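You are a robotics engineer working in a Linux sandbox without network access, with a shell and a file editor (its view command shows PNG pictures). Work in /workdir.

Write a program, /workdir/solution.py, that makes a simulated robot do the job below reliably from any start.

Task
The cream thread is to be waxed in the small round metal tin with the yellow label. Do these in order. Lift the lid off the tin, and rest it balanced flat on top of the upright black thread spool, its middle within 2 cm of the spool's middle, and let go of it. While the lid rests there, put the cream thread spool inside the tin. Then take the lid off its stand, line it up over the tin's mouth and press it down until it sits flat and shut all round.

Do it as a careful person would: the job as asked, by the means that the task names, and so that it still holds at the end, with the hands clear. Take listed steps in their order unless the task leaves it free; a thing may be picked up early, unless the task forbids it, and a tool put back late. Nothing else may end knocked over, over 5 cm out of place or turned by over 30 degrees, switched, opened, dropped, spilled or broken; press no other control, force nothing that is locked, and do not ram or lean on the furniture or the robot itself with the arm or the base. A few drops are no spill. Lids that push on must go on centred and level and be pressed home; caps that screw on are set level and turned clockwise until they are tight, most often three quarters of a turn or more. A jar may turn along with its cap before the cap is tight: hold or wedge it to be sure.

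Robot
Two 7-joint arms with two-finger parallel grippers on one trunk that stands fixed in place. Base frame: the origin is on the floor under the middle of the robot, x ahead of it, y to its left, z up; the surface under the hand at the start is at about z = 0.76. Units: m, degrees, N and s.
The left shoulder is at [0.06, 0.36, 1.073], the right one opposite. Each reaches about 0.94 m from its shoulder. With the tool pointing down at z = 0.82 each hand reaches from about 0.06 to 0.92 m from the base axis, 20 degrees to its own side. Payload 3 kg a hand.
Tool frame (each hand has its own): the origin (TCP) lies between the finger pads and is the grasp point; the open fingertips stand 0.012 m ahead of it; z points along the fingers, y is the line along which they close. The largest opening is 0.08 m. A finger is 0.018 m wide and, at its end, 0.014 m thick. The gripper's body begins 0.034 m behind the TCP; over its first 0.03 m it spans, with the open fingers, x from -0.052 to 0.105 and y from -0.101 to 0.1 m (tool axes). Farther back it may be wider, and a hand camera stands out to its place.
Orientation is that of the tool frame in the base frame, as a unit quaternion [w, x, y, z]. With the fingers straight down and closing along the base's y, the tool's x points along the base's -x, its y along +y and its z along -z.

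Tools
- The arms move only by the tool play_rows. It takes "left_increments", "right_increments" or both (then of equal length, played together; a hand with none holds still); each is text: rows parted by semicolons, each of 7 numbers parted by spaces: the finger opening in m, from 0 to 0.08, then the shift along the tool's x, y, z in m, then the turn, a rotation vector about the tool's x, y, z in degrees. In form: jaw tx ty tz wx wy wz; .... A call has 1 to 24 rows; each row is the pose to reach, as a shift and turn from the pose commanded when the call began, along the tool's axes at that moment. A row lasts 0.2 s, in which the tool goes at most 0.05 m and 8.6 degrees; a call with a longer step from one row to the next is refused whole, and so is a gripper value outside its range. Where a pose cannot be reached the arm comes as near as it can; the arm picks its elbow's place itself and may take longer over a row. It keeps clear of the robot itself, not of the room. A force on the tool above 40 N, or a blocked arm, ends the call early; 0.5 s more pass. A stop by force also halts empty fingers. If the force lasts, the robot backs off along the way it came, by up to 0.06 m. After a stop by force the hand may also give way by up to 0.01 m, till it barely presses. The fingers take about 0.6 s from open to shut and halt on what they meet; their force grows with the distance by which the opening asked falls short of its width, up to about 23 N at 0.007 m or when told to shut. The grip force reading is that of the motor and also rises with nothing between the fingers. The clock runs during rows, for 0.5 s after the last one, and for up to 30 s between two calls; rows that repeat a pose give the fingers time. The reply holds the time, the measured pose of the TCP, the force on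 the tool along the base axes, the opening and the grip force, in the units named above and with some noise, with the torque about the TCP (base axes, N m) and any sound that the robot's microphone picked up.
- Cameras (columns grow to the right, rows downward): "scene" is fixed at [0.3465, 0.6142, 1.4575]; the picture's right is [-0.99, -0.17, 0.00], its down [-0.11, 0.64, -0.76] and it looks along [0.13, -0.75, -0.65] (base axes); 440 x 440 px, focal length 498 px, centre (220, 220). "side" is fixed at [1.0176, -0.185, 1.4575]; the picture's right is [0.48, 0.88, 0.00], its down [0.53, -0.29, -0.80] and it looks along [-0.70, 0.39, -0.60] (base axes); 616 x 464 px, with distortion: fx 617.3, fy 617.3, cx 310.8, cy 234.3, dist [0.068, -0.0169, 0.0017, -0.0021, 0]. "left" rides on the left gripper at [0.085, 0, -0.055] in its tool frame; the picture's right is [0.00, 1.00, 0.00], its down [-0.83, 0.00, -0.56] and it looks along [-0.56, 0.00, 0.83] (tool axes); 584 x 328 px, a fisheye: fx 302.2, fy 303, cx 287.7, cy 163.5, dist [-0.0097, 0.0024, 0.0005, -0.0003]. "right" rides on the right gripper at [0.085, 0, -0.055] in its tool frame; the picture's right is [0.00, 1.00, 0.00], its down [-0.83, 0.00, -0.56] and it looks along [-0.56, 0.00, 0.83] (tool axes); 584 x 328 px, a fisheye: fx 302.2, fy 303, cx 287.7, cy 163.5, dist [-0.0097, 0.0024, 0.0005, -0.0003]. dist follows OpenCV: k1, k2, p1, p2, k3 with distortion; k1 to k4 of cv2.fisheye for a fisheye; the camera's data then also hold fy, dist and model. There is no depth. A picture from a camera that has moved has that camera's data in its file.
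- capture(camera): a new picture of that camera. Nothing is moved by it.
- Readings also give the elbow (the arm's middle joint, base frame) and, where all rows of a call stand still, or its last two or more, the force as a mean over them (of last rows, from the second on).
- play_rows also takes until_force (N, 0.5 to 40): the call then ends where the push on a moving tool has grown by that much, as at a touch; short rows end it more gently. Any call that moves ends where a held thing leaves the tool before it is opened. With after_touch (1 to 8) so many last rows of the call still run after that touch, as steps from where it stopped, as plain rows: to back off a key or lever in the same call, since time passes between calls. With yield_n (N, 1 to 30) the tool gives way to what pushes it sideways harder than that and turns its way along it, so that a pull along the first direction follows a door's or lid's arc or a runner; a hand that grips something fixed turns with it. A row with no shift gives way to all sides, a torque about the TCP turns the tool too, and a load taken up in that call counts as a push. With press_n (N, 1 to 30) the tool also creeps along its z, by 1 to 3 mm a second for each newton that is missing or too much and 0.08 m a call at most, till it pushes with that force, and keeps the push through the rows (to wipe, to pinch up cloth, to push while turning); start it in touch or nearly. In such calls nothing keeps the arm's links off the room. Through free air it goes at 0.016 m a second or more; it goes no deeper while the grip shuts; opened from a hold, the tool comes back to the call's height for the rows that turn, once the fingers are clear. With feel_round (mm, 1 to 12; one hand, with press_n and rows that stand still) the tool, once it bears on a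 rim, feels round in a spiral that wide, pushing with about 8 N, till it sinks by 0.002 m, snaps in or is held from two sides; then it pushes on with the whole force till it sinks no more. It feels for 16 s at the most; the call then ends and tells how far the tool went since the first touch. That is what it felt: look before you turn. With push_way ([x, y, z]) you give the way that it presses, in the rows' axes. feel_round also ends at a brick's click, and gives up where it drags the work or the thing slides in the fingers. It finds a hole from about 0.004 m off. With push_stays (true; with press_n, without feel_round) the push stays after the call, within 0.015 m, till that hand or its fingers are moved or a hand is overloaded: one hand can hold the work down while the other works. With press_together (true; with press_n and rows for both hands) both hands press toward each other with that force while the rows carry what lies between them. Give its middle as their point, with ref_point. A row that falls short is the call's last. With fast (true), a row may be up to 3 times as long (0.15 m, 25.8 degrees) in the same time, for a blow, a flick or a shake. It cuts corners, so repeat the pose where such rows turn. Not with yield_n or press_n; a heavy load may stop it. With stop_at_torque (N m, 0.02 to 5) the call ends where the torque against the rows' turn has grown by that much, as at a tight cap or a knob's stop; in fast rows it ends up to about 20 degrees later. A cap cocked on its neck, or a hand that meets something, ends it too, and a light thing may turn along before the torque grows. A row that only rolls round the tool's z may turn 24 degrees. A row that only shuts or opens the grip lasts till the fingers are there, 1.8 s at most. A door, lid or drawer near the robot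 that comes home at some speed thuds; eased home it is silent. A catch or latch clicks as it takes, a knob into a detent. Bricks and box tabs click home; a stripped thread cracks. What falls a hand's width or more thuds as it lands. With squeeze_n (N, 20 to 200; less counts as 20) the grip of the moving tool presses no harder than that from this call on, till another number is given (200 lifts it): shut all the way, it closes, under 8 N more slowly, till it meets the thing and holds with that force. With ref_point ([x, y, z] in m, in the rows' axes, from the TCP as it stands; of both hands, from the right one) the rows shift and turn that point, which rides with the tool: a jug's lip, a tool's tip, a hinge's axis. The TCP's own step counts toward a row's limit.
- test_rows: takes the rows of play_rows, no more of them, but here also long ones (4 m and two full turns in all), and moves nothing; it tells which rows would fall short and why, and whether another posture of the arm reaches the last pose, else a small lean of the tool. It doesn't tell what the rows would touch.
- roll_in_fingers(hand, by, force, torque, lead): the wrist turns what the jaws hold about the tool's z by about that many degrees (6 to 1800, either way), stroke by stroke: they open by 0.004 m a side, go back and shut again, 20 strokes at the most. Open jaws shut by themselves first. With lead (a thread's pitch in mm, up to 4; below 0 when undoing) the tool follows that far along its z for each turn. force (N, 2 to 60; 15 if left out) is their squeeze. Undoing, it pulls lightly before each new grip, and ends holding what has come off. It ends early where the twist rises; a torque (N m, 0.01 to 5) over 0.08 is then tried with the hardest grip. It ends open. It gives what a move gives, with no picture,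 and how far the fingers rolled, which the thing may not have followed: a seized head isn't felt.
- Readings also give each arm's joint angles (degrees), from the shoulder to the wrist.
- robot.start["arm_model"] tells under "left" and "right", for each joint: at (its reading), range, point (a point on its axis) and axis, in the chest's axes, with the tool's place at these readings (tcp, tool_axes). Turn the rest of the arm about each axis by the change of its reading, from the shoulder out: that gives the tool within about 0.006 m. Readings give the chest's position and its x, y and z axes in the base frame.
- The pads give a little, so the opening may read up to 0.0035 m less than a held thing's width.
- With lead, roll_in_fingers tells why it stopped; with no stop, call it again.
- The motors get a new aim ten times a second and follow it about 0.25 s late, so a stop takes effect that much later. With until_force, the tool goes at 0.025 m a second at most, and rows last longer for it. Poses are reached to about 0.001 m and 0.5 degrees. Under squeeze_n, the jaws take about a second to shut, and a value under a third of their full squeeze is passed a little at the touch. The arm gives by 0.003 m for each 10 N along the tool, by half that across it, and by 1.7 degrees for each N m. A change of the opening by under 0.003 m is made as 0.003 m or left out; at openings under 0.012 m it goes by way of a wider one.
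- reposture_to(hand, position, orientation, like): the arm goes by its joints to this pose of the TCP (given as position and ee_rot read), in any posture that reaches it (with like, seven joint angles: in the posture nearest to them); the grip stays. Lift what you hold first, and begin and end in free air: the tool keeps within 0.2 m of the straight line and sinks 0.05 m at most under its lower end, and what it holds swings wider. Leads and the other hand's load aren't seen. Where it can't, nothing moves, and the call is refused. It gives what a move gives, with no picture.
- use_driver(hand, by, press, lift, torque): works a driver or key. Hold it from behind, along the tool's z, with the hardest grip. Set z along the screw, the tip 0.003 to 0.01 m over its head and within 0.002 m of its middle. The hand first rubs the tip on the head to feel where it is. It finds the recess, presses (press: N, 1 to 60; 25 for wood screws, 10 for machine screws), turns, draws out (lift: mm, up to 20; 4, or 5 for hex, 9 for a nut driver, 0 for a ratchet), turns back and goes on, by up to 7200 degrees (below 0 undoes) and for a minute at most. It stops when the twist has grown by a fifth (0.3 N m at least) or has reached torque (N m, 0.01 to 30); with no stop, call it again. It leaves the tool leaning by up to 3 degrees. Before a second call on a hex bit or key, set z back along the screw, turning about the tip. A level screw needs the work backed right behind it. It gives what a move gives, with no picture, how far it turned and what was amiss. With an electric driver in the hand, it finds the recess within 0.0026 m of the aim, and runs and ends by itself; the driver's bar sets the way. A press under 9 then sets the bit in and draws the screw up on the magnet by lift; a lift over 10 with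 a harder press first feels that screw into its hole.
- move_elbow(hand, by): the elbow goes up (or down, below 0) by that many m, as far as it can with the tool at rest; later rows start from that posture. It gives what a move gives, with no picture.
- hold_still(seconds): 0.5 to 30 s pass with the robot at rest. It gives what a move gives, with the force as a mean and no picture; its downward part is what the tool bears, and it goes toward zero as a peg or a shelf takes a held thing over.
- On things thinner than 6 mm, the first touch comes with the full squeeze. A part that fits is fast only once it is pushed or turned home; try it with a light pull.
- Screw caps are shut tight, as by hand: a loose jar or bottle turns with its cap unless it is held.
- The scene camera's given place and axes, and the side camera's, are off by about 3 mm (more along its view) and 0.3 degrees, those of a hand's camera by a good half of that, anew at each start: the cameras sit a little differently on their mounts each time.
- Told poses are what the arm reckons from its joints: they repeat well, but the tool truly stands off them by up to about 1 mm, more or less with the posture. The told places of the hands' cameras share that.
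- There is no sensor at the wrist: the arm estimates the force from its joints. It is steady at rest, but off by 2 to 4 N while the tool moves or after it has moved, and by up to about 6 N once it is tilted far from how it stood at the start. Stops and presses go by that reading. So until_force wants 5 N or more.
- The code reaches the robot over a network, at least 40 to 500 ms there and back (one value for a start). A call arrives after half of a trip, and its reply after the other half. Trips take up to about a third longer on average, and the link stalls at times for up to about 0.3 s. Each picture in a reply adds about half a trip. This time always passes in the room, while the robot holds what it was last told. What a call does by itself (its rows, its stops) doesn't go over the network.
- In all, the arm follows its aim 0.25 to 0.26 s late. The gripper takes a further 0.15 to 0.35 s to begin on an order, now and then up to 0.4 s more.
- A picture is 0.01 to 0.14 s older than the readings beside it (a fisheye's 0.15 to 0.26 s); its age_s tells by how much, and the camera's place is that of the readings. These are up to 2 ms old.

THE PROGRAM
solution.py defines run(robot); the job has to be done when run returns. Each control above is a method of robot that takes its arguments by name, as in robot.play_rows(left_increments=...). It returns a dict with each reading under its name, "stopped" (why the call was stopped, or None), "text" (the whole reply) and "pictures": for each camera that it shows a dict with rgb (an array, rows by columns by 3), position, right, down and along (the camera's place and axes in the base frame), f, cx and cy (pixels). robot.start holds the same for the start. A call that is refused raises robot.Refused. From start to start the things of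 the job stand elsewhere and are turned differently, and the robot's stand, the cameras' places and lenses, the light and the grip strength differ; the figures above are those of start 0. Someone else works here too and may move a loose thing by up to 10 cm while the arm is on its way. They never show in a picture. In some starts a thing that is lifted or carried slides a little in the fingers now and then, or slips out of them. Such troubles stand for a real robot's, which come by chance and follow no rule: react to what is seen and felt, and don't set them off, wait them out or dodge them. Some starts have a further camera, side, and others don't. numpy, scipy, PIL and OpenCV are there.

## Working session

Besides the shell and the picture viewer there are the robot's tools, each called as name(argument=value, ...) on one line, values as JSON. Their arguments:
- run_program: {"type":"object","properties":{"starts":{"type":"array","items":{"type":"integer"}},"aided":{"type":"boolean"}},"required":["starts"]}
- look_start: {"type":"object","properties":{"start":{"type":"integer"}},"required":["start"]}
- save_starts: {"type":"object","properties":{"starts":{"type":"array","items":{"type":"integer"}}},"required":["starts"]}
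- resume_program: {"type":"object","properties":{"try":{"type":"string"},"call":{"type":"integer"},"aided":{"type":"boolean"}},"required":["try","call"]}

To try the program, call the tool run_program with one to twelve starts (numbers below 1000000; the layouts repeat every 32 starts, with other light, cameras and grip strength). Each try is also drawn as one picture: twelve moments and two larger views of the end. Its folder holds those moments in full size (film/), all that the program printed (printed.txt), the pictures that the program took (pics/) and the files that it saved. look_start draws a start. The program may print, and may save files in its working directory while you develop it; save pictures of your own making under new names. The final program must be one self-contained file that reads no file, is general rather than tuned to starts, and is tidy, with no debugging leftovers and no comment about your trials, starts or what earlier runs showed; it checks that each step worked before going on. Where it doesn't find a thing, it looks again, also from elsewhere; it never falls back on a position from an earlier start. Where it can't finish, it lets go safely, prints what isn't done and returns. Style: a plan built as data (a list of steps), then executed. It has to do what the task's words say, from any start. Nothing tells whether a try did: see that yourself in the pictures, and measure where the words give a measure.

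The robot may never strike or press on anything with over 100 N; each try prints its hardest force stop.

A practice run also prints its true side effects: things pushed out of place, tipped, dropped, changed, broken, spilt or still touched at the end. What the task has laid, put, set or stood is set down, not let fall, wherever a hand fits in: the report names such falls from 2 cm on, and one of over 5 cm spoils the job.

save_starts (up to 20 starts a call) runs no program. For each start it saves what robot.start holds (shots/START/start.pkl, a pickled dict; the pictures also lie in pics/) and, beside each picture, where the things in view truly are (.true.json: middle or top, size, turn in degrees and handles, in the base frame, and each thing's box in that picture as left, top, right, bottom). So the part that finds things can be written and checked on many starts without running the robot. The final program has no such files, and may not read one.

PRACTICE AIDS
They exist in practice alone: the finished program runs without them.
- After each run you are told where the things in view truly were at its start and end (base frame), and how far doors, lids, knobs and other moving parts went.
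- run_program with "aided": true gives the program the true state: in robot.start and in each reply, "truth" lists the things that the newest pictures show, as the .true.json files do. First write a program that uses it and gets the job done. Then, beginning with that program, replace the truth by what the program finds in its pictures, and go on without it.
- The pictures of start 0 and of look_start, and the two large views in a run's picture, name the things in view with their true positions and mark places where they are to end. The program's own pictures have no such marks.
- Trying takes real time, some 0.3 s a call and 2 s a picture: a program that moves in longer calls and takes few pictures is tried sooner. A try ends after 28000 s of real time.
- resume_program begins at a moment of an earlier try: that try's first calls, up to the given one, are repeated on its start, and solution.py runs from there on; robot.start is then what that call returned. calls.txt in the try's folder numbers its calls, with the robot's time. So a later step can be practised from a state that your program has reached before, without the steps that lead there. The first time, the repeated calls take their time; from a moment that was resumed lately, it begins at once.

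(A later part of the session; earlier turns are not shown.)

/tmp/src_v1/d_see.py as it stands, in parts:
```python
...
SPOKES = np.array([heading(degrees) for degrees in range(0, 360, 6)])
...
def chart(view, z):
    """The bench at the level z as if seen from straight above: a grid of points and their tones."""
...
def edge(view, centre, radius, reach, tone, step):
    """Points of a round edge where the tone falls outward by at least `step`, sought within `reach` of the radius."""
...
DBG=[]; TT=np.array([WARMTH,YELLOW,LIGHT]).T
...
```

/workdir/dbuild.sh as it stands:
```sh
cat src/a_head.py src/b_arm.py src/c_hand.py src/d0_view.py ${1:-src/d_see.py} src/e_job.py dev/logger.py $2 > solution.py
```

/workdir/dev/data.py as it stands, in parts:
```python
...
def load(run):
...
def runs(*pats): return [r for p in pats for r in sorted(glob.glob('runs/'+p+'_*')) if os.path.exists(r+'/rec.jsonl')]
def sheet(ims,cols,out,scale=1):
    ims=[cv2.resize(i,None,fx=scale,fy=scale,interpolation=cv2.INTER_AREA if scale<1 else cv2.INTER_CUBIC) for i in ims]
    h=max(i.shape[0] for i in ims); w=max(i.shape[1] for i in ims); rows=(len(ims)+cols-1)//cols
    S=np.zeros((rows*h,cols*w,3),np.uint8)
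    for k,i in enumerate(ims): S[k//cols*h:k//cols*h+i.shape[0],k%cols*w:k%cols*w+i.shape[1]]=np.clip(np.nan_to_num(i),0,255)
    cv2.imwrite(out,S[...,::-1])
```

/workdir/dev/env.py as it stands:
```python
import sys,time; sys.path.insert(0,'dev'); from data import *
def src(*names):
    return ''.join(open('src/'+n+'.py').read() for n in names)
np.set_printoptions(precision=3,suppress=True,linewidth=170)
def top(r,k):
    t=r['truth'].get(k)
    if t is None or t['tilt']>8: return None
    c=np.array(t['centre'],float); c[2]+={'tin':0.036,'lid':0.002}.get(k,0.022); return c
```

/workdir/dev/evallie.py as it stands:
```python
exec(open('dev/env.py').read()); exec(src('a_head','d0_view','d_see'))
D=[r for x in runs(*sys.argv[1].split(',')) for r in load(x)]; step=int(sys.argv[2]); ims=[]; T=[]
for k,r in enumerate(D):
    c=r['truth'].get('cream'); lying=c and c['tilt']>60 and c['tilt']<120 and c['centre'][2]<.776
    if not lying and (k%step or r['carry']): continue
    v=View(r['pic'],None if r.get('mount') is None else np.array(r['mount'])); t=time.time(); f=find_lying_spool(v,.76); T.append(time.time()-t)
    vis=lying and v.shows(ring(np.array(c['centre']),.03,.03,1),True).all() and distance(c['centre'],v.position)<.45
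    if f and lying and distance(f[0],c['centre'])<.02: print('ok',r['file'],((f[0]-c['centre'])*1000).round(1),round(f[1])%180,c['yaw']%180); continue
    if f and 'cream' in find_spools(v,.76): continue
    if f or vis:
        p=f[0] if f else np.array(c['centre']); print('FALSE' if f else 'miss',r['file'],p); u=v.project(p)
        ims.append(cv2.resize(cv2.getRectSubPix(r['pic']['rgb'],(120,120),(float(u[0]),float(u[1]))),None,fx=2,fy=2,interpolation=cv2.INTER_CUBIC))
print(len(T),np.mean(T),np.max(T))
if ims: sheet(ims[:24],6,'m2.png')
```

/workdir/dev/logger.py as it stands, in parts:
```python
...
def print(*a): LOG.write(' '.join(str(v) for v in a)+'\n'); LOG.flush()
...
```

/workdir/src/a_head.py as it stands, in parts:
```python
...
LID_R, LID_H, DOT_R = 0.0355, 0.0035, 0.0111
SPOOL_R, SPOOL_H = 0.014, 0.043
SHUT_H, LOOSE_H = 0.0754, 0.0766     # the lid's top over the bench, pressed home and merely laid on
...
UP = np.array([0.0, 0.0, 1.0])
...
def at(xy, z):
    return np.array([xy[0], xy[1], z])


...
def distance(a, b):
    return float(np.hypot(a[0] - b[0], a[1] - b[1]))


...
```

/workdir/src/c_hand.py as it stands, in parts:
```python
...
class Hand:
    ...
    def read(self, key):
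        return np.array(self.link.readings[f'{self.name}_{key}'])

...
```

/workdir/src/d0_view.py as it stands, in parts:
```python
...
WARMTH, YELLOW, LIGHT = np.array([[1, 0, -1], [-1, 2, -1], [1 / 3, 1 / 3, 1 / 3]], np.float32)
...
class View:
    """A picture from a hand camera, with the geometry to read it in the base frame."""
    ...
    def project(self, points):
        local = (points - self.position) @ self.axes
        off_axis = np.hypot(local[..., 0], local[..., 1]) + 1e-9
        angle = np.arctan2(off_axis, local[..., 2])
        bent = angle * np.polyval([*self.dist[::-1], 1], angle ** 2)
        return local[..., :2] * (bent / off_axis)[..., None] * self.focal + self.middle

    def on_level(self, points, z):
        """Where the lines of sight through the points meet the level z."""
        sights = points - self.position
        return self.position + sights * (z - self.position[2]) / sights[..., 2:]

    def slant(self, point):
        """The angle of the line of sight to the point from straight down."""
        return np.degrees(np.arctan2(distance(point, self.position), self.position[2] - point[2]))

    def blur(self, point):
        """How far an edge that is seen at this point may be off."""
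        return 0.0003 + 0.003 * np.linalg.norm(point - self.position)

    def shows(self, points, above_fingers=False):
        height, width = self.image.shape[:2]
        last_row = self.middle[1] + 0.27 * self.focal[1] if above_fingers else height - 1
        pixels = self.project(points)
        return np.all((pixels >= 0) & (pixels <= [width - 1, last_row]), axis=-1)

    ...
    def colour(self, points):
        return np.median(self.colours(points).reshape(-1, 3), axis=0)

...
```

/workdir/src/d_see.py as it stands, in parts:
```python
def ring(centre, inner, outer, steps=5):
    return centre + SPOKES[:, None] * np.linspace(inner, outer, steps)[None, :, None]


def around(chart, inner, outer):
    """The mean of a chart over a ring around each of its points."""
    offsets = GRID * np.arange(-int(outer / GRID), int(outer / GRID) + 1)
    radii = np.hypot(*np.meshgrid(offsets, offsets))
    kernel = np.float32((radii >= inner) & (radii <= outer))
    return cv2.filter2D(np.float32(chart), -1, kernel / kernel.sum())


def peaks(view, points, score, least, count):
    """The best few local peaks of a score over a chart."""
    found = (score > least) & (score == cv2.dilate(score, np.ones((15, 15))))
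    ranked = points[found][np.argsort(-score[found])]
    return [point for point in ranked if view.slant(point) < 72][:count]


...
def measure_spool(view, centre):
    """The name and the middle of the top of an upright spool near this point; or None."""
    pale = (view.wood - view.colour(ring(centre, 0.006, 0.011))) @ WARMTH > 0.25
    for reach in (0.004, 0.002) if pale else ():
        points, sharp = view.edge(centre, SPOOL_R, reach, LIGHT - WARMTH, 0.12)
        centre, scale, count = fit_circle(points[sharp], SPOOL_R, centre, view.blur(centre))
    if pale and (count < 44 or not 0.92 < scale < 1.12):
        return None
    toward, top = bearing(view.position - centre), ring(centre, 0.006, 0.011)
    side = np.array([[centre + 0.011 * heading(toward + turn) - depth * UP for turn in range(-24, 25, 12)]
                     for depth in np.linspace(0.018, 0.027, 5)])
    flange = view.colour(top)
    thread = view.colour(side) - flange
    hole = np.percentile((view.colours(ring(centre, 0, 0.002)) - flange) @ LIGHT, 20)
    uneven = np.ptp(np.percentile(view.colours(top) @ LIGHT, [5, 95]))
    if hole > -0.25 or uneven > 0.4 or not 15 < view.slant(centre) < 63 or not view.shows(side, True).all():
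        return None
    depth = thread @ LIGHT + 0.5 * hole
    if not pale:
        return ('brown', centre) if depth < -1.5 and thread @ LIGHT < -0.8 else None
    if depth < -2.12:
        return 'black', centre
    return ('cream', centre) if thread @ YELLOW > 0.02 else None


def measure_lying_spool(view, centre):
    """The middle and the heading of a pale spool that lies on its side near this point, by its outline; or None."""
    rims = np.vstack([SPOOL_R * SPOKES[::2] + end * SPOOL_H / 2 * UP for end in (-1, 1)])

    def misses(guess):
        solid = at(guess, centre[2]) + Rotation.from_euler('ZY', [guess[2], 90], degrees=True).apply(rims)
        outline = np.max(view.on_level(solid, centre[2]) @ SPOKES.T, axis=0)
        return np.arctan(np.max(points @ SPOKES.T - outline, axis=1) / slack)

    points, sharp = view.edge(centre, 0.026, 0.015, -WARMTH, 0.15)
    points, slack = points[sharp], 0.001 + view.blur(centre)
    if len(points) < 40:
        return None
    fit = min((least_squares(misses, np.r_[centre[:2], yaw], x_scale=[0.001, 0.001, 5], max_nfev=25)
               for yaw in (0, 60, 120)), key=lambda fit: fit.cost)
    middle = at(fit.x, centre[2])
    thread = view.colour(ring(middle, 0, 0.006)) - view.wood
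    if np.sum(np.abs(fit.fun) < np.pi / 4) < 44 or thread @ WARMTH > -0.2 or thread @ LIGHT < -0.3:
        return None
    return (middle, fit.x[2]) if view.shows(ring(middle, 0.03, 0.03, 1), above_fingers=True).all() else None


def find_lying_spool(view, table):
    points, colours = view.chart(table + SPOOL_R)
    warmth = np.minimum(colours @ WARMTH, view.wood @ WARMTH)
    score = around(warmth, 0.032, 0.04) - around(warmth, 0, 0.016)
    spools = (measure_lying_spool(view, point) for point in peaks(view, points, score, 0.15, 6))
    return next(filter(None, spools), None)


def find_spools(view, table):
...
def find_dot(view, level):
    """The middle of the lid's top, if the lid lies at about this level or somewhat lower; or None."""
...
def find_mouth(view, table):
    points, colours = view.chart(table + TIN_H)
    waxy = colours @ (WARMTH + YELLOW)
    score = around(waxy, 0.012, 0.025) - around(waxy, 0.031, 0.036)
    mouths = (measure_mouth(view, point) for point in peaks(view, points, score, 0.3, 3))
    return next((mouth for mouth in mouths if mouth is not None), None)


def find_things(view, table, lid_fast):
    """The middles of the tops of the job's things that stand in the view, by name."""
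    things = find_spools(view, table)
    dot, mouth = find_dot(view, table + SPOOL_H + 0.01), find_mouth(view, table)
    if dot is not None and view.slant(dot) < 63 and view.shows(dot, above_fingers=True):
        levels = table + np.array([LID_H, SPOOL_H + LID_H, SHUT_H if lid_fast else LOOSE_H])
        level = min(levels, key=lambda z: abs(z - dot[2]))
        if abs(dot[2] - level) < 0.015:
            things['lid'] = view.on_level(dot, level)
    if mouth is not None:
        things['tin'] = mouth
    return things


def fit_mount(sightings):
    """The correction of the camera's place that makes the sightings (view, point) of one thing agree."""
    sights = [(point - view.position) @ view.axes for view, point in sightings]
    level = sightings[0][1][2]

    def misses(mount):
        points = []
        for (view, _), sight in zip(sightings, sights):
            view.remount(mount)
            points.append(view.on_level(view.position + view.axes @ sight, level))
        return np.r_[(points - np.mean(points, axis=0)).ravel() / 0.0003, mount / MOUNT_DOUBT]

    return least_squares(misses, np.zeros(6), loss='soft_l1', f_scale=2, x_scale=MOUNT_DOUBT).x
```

```bash
cd /workdir && python - <<'EOF'
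import re
s=open('src/d_see.py').read()
a=s.index('def measure_lying_spool'); b=s.index('def find_lying_spool')
new='''def measure_lying_spool(view, centre):
    """The middle and the heading of a pale spool that lies on its side near this point, by its outline; or None."""
    rims = np.vstack([SPOOL_R * SPOKES[::2] + end * SPOOL_H / 2 * UP for end in (-1, 1)])

    def misses(guess):
        solid = at(guess, centre[2]) + Rotation.from_euler('ZY', [guess[2], 90], degrees=True).apply(rims)
        normals = Rotation.from_euler('z', guess[2], degrees=True).apply(SPOKES).T
        outline = np.max(view.on_level(solid, centre[2]) @ normals, axis=0)
        return np.arctan(np.max(points @ normals - outline, axis=1) / slack)

    slack, guesses = 0.001 + view.blur(centre), [np.r_[centre[:2], yaw] for yaw in (0, 60, 120)]
    for _ in range(2):
        points, sharp = view.edge(centre, 0.026, 0.015, -WARMTH, 0.15)
        points = points[sharp]
        if len(points) < 40:
            return None
        fits = [least_squares(misses, guess, x_scale=[0.001, 0.001, 5], max_nfev=25) for guess in guesses]
        fit = min(fits, key=lambda fit: fit.cost)
        centre, guesses = at(fit.x, centre[2]), [fit.x]
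    thread = view.colour(ring(centre, 0, 0.006)) - view.wood
    DBG.update(points=points, fit=fit, n=np.sum(np.abs(fit.fun) < np.pi / 4), thread=thread)
    if np.sum(np.abs(fit.fun) < np.pi / 4) < 44 or thread @ WARMTH > -0.2 or thread @ LIGHT < 0.1:
        return None
    return (centre, fit.x[2]) if view.shows(ring(centre, 0.03, 0.03, 1), above_fingers=True).all() else None


'''
open('/tmp/d_see_dbg.py','w').write(s[:a]+new+s[b:]+'\nDBG={}\n')
EOF
cat > dev/liedbg.py <<'EOF'
exec(open('dev/env.py').read()); exec(src('a_head','d0_view')); exec(open('/tmp/d_see_dbg.py').read())
D=[r for x in runs('030') if x.endswith(('start19','start6')) for r in load(x)]; ims=[]
for r in D:
    if not any(k in r['file'] for k in sys.argv[1:]): continue
    v=View(r['pic'],None if r.get('mount') is None else np.array(r['mount']))
    points, colours = v.chart(.774)
    warmth = np.minimum(colours @ WARMTH, v.wood @ WARMTH)
    score = around(warmth, 0.032, 0.04) - around(warmth, 0, 0.016)
    c=np.array(r['truth']['cream']['centre'])
    p=min(peaks(v,points,score,0.15,6),key=lambda p:distance(p,c))
    DBG.clear(); print(r['file'],measure_lying_spool(v,p),DBG.get('n'),DBG['fit'].x)
    u=v.project(c); im=cv2.resize(cv2.getRectSubPix(r['pic']['rgb'],(100,100),(float(u[0]),float(u[1]))),None,fx=4,fy=4,interpolation=cv2.INTER_CUBIC)
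    for q,m in zip(v.project(DBG['points']),DBG['fit'].fun): cv2.circle(im,tuple(np.int32((q-u+50)*4)),2,(0,255,0) if abs(m)<np.pi/4 else (255,0,0) if m>0 else (0,0,255),-1)
    ims.append(im)
sheet(ims,4,'m2.png')
EOF
python dev/liedbg.py 19/pics/215 19/pics/222 19/pics/238 19/pics/453 19/pics/458 19/pics/195 19/pics/219 19/pics/461
```

```text
runs/030_start19/pics/195_right.png (array([ 0.77 , -0.163,  0.774]), np.float64(25.627435992282994)) 54 [ 0.77  -0.163 25.627]
runs/030_start19/pics/215_right.png (array([ 0.77 , -0.162,  0.774]), np.float64(28.17684194822515)) 55 [ 0.77  -0.162 28.177]
runs/030_start19/pics/219_right.png (array([ 0.77 , -0.163,  0.774]), np.float64(27.736953912791346)) 55 [ 0.77  -0.163 27.737]
runs/030_start19/pics/222_right.png (array([ 0.77 , -0.162,  0.774]), np.float64(27.68595708803251)) 53 [ 0.77  -0.162 27.686]
runs/030_start19/pics/238_left.png None 29 [ 0.776 -0.169  8.229]
runs/030_start19/pics/453_right.png (array([ 0.77 , -0.162,  0.774]), np.float64(28.069590015950556)) 53 [ 0.77  -0.162 28.07 ]
runs/030_start19/pics/458_right.png (array([ 0.77 , -0.163,  0.774]), np.float64(27.651170548119577)) 57 [ 0.77  -0.163 27.651]
runs/030_start19/pics/461_right.png (array([ 0.77 , -0.163,  0.774]), np.float64(27.936387810232002)) 51 [ 0.77  -0.163 27.936]
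```

View /workdir/m2.png

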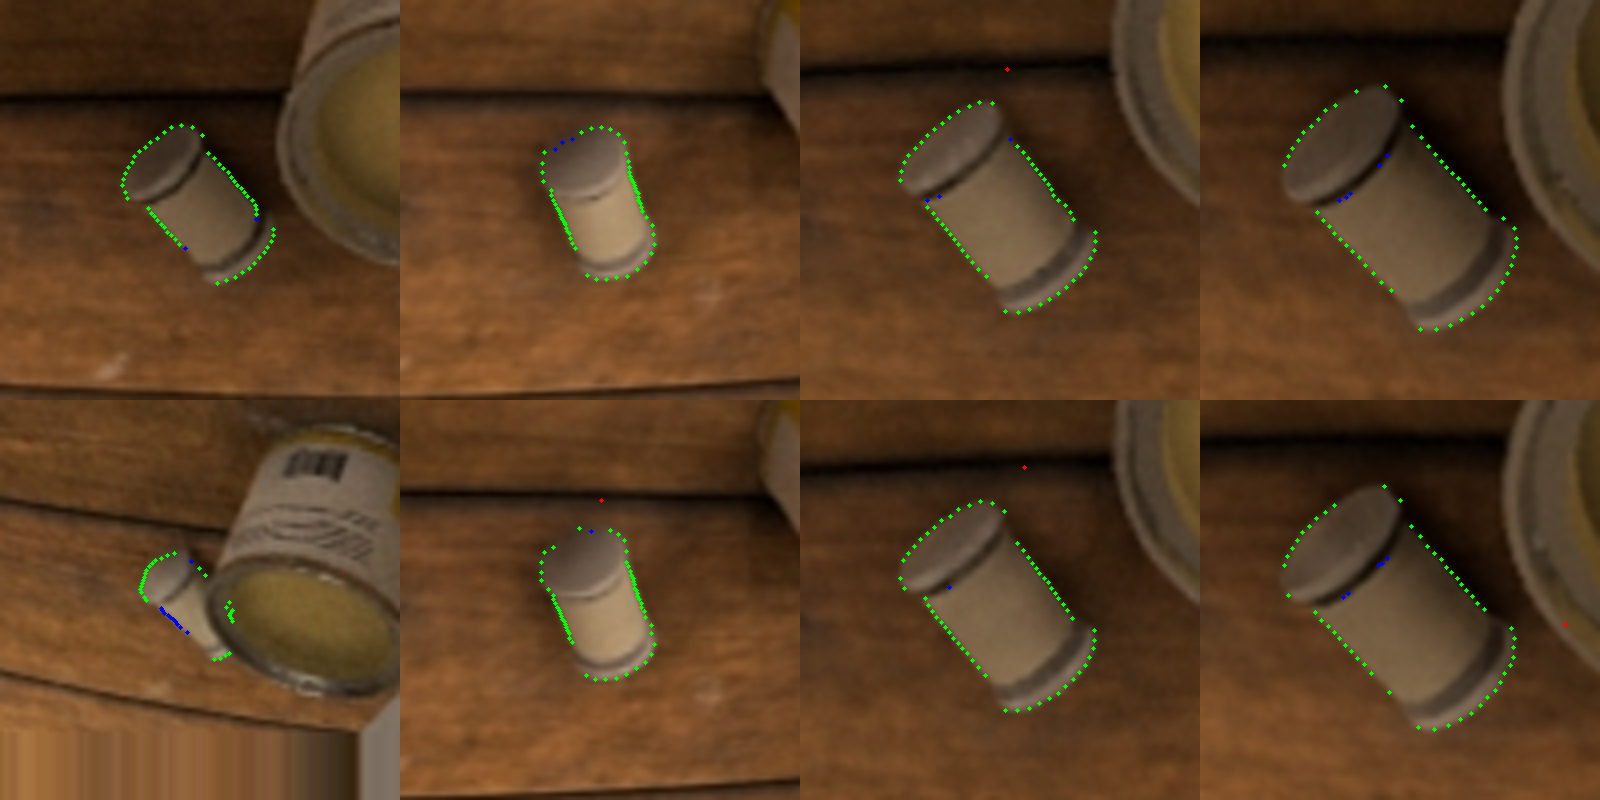

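```bash
cd /workdir && python - <<'EOF'
s=open('/tmp/d_see_dbg.py').read().replace('\nDBG={}\n','')
s=s.replace('''    thread = view.colour(ring(centre, 0, 0.006)) - view.wood
    DBG.update(points=points, fit=fit, n=np.sum(np.abs(fit.fun) < np.pi / 4), thread=thread)
    if np.sum(np.abs(fit.fun) < np.pi / 4) < 44 or thread @ WARMTH > -0.2 or thread @ LIGHT < 0.1:
''','''    thread = view.colours(ring(centre, 0, 0.008)) - view.colour(ring(centre, 0.032, 0.04))
    if np.sum(np.abs(fit.fun) < np.pi / 4) < 44 or np.percentile(thread @ LIGHT, 20) < 0.25:
''')
open('src/d_see.py','w').write(s)
EOF
OMP_NUM_THREADS=1 python dev/evallie.py 029,030 1 | grep -v '^ok'; cat dev/evalsee.py; cat dev/mouthdbg.py
```

```text
miss runs/030_start19/pics/181_left.png [ 0.768 -0.162  0.774]
miss runs/030_start19/pics/242_left.png [ 0.768 -0.162  0.774]
miss runs/030_start19/pics/303_left.png [ 0.768 -0.162  0.774]
miss runs/030_start19/pics/362_left.png [ 0.768 -0.162  0.774]
miss runs/030_start19/pics/421_left.png [ 0.768 -0.162  0.774]
476 0.07638176349030823 0.15716028213500977
exec(open('dev/env.py').read()); exec(src('a_head','d0_view','d_see'))
import collections
DBG=[]
def check(D,verbose=True):
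    E=collections.defaultdict(list); T=[]; bad=[]
    for r in D:
        v=View(r['pic'],None if r.get('mount') is None else np.array(r['mount'])); DBG.clear(); t=time.time(); f=find_things(v,0.76,r.get('fast',True)); f.pop(r['carry'],None); f.update({'tin':at(f['lid'],.831)} if 'lid' in f and f['lid'][2]>.831 else {}); T.append(time.time()-t)
        l=top(r,'lid'); tin=top(r,'tin')
        for k in ('lid','tin','black','cream','brown'):
            p=top(r,k); vis=False
            if p is not None:
                u=v.project(p); vis=25<u[0]<559 and 25<u[1]<235 and distance(p,v.position)<0.45 and v.slant(p)<60
                if k=='black' and l is not None and distance(l,p)<0.04: vis=False
                if k=='cream' and tin is not None and distance(tin,p)<0.03: vis=False
                if r['carry'] and k in('lid','cream') and distance(p,r['pos'])<0.02: vis=False
            if k in f and not (k=='brown' and p is None):
                if p is None or distance(p,f[k])>0.012 or abs(p[2]-f[k][2])>0.01: bad.append((r,'FALSE '+k,f[k],p,list(DBG)))
                else: E[k].append(f[k]-p)
            elif vis: bad.append((r,'miss '+k,None,p,list(DBG)))
    print('time',np.mean(T),np.max(T))
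    for k,e in E.items(): e=np.array(e)*1000; print(k,len(e),'mean',e.mean(0),'sd',e.std(0),'max',np.abs(e).max(0))
    print(collections.Counter(b[1] for b in bad))
    return bad
def show(bad,n=12,cols=3):
    ims=[]
    for r,what,f,p,dbg in bad[:n]:
        v=View(r['pic'],None); im=r['pic']['rgb'].copy(); q=f if f is not None else p
        u=v.project(q); cv2.circle(im,(int(u[0]),int(u[1])),25,(0,255,0),1); cv2.putText(im,'%d %s'%(len(ims),what),(5,15),0,0.5,(0,255,0)); print(len(ims),r['file'],what,q,[d for d in dbg if distance(d[1],q)<0.02]); ims.append(im)
    if ims: sheet(ims,cols,'m.png',0.85)
if __name__=='__main__':
    D=[r for x in runs(*sys.argv[1].split(',')) for r in load(x)]
    bad=check(D); pat=sys.argv[2] if len(sys.argv)>2 else ''
    show([b for b in bad if pat in b[1]])
exec(open('dev/env.py').read()); exec(src('a_head','d0_view','d_see'))
def dbg(r):
    view=View(r['pic'],None if r.get('mount') is None else np.array(r['mount'])); t=top(r,'tin'); im=cv2.resize(r['pic']['rgb'],None,fx=2,fy=2,interpolation=cv2.INTER_CUBIC)
    points, colours = view.chart(.76 + TIN_H)
    waxy = colours @ (WARMTH + YELLOW)
    score = around(waxy, 0.012, 0.025) - around(waxy, 0.031, 0.036)
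    print(r['file'],'true',t,'slant',round(view.slant(t)),'best score',score.max(),'near',score[np.linalg.norm(points-t,axis=2)<.008].max())
    for centre in peaks(view, points, score, 0.1, 3):
        if distance(centre,t)>.03: continue
        print(' peak',centre-t)
        near = SPOKES @ heading(bearing(view.position - centre))
        for reach in (0.005, 0.003, 0.0015):
            lip, on_lip = view.edge(centre, LIP_R, reach, WARMTH, 0.12)
            rim, on_rim = view.edge(centre, RIM_R, reach, -WARMTH, 0.08)
            lip, rim = lip[on_lip & (near > -0.1)], rim[on_rim & (near < 0.4)]
            radii = np.repeat([LIP_R, RIM_R], [len(lip), len(rim)])
            centre, sc, count = fit_circle(np.vstack([lip, rim]), radii, centre, view.blur(centre), stiffness=0.3)
            print('  ',(centre-t)*1000,round(sc,3),count,len(lip),len(rim))
        wax = view.colour(ring(centre, 0.012, 0.024)) - view.colour(ring(centre, 0.031, 0.035))
        print('  wax',wax@WARMTH,wax@YELLOW)
        for P,c in((lip,(255,0,0)),(rim,(0,255,0)),(ring(t,LIP_R,RIM_R,2).reshape(-1,3),(0,128,255))):
            for u in view.project(P): cv2.circle(im,(int(u[0]*2+1),int(u[1]*2+1)),1,c,-1)
    u=view.project(t)*2
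    return cv2.getRectSubPix(im,(560,440),(float(u[0]),float(u[1])))
if __name__=='__main__':
    D=[r for r in load('runs/'+sys.argv[1]) if any(os.path.basename(r['file']).startswith(k) for k in sys.argv[2:])]
    sheet([dbg(r) for r in D],2,'m.png',1)
```

```bash
cd /workdir && OMP_NUM_THREADS=1 python dev/evalsee.py 029,030 FALSE
```

```text
time 0.18265912945453938 0.3192942142486572
lid 386 mean [-0.676 -0.055 -0.048] sd [1.213 1.355 0.58 ] max [5.157 5.046 1.6  ]
tin 386 mean [-0.588 -0.039 -0.   ] sd [1.386 1.444 0.   ] max [5.157 5.046 0.   ]
black 143 mean [-0.899 -1.783  0.   ] sd [1.44  2.027 0.   ] max [5.473 6.478 0.   ]
brown 111 mean [0.394 0.428 0.   ] sd [1.302 2.338 0.   ] max [3.8 6.4 0. ]
cream 229 mean [-0.822 -0.082  0.   ] sd [1.555 1.662 0.   ] max [5.398 6.224 0.   ]
Counter({'miss cream': 4, 'miss tin': 2, 'FALSE tin': 2, 'miss black': 1})
0 runs/030_start19/pics/391_right.png FALSE tin [ 0.695 -0.089  0.831] []
1 runs/030_start19/pics/449_right.png FALSE tin [ 0.695 -0.09   0.831] []
```

View /workdir/m.png

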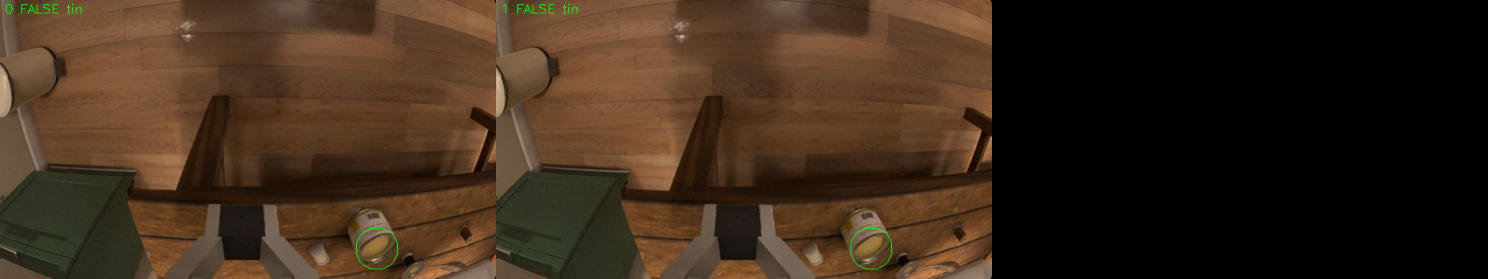

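```bash
cd /workdir && python - <<'EOF'
s=open('src/d_see.py').read()
s=s.replace("    if mouth is not None:\n        things['tin']","    if mouth is not None and view.slant(mouth) < 63:\n        things['tin']")
s=s.replace("if hole > -0.25 or uneven > 0.4 or not 15","if hole > -0.25 or uneven > (0.7 if pale else 0.4) or not 15")
open('src/d_see.py','w').write(s)
EOF
OMP_NUM_THREADS=1 python dev/evalsee.py 029,030 ""
```

```text
time 0.17366008575146014 0.3085317611694336
lid 386 mean [-0.676 -0.055 -0.048] sd [1.213 1.355 0.58 ] max [5.157 5.046 1.6  ]
tin 384 mean [-0.584 -0.034 -0.   ] sd [1.389 1.443 0.   ] max [5.157 5.046 0.   ]
black 145 mean [-0.895 -1.762  0.   ] sd [1.431 2.021 0.   ] max [5.473 6.478 0.   ]
brown 111 mean [0.394 0.428 0.   ] sd [1.302 2.338 0.   ] max [3.8 6.4 0. ]
cream 231 mean [-0.822 -0.089  0.   ] sd [1.548 1.66  0.   ] max [5.398 6.224 0.   ]
Counter({'miss tin': 2, 'miss cream': 2, 'FALSE tin': 2, 'miss black': 1})
0 runs/030_start0/pics/163_left.png miss tin [0.462 0.018 0.831] []
1 runs/030_start10/pics/011_left.png miss cream [ 0.397 -0.01   0.803] []
2 runs/030_start12/pics/011_left.png miss cream [0.441 0.039 0.803] []
3 runs/030_start19/pics/391_right.png FALSE tin [ 0.695 -0.089  0.831] []
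4 runs/030_start19/pics/449_right.png FALSE tin [ 0.695 -0.09   0.831] []
5 runs/030_start6/pics/155_left.png miss tin [0.412 0.074 0.831] []
6 runs/030_start6/pics/215_right.png miss black [0.372 0.26  0.803] []
```

View /workdir/m.png

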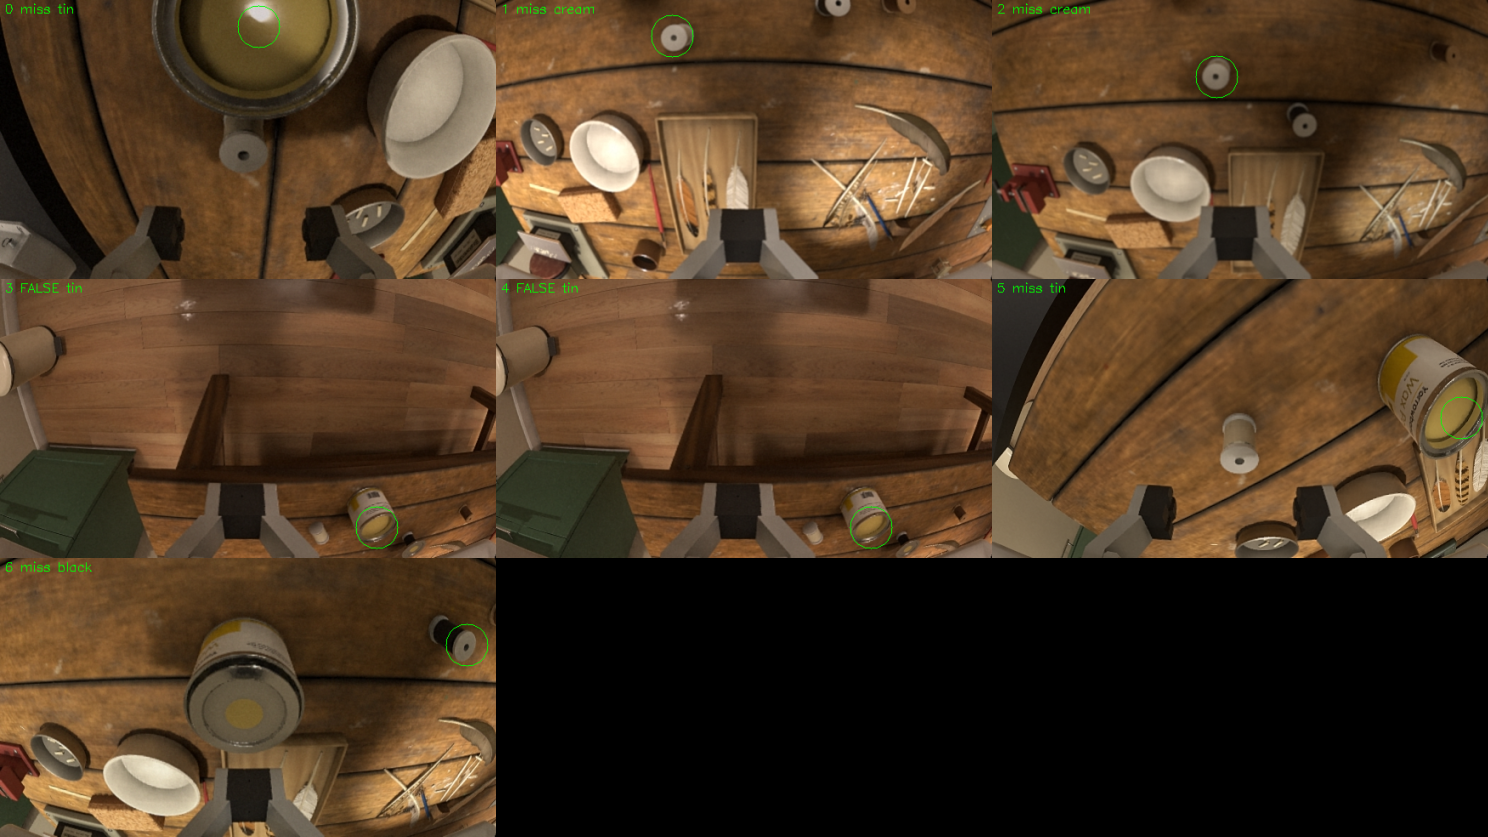

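```bash
cd /workdir && python - <<'EOF'
s=open('src/d_see.py').read()
a=s.index('def find_things'); b=s.index('def fit_mount')
new='''def find_things(view, table, lid_fast):
    """The middles of the tops of the job's things that stand in the view, by name."""
    def plain(point):
        return point is not None and view.slant(point) < 63 and view.shows(point, above_fingers=True)

    things = find_spools(view, table)
    dot, mouth = find_dot(view, table + SPOOL_H + 0.01), find_mouth(view, table)
    if plain(dot):
        levels = table + np.array([LID_H, SPOOL_H + LID_H, SHUT_H if lid_fast else LOOSE_H])
        level = min(levels, key=lambda z: abs(z - dot[2]))
        if abs(dot[2] - level) < 0.015:
            things['lid'] = view.on_level(dot, level)
    if plain(mouth):
        things['tin'] = mouth
    return things


'''
open('src/d_see.py','w').write(s[:a]+new+s[b:])
EOF
OMP_NUM_THREADS=1 python dev/evalsee.py 029,030 "" | tail -7; sh dbuild.sh; python -c "import solution"; rm -f log.txt rec.jsonl trace.txt
```

```text
cream 231 mean [-0.822 -0.089  0.   ] sd [1.548 1.66  0.   ] max [5.398 6.224 0.   ]
Counter({'miss tin': 2, 'miss cream': 2, 'miss black': 1})
0 runs/030_start0/pics/163_left.png miss tin [0.462 0.018 0.831] []
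1 runs/030_start10/pics/011_left.png miss cream [ 0.397 -0.01   0.803] []
2 runs/030_start12/pics/011_left.png miss cream [0.441 0.039 0.803] []
3 runs/030_start6/pics/155_left.png miss tin [0.412 0.074 0.831] []
4 runs/030_start6/pics/215_right.png miss black [0.372 0.26  0.803] []
```

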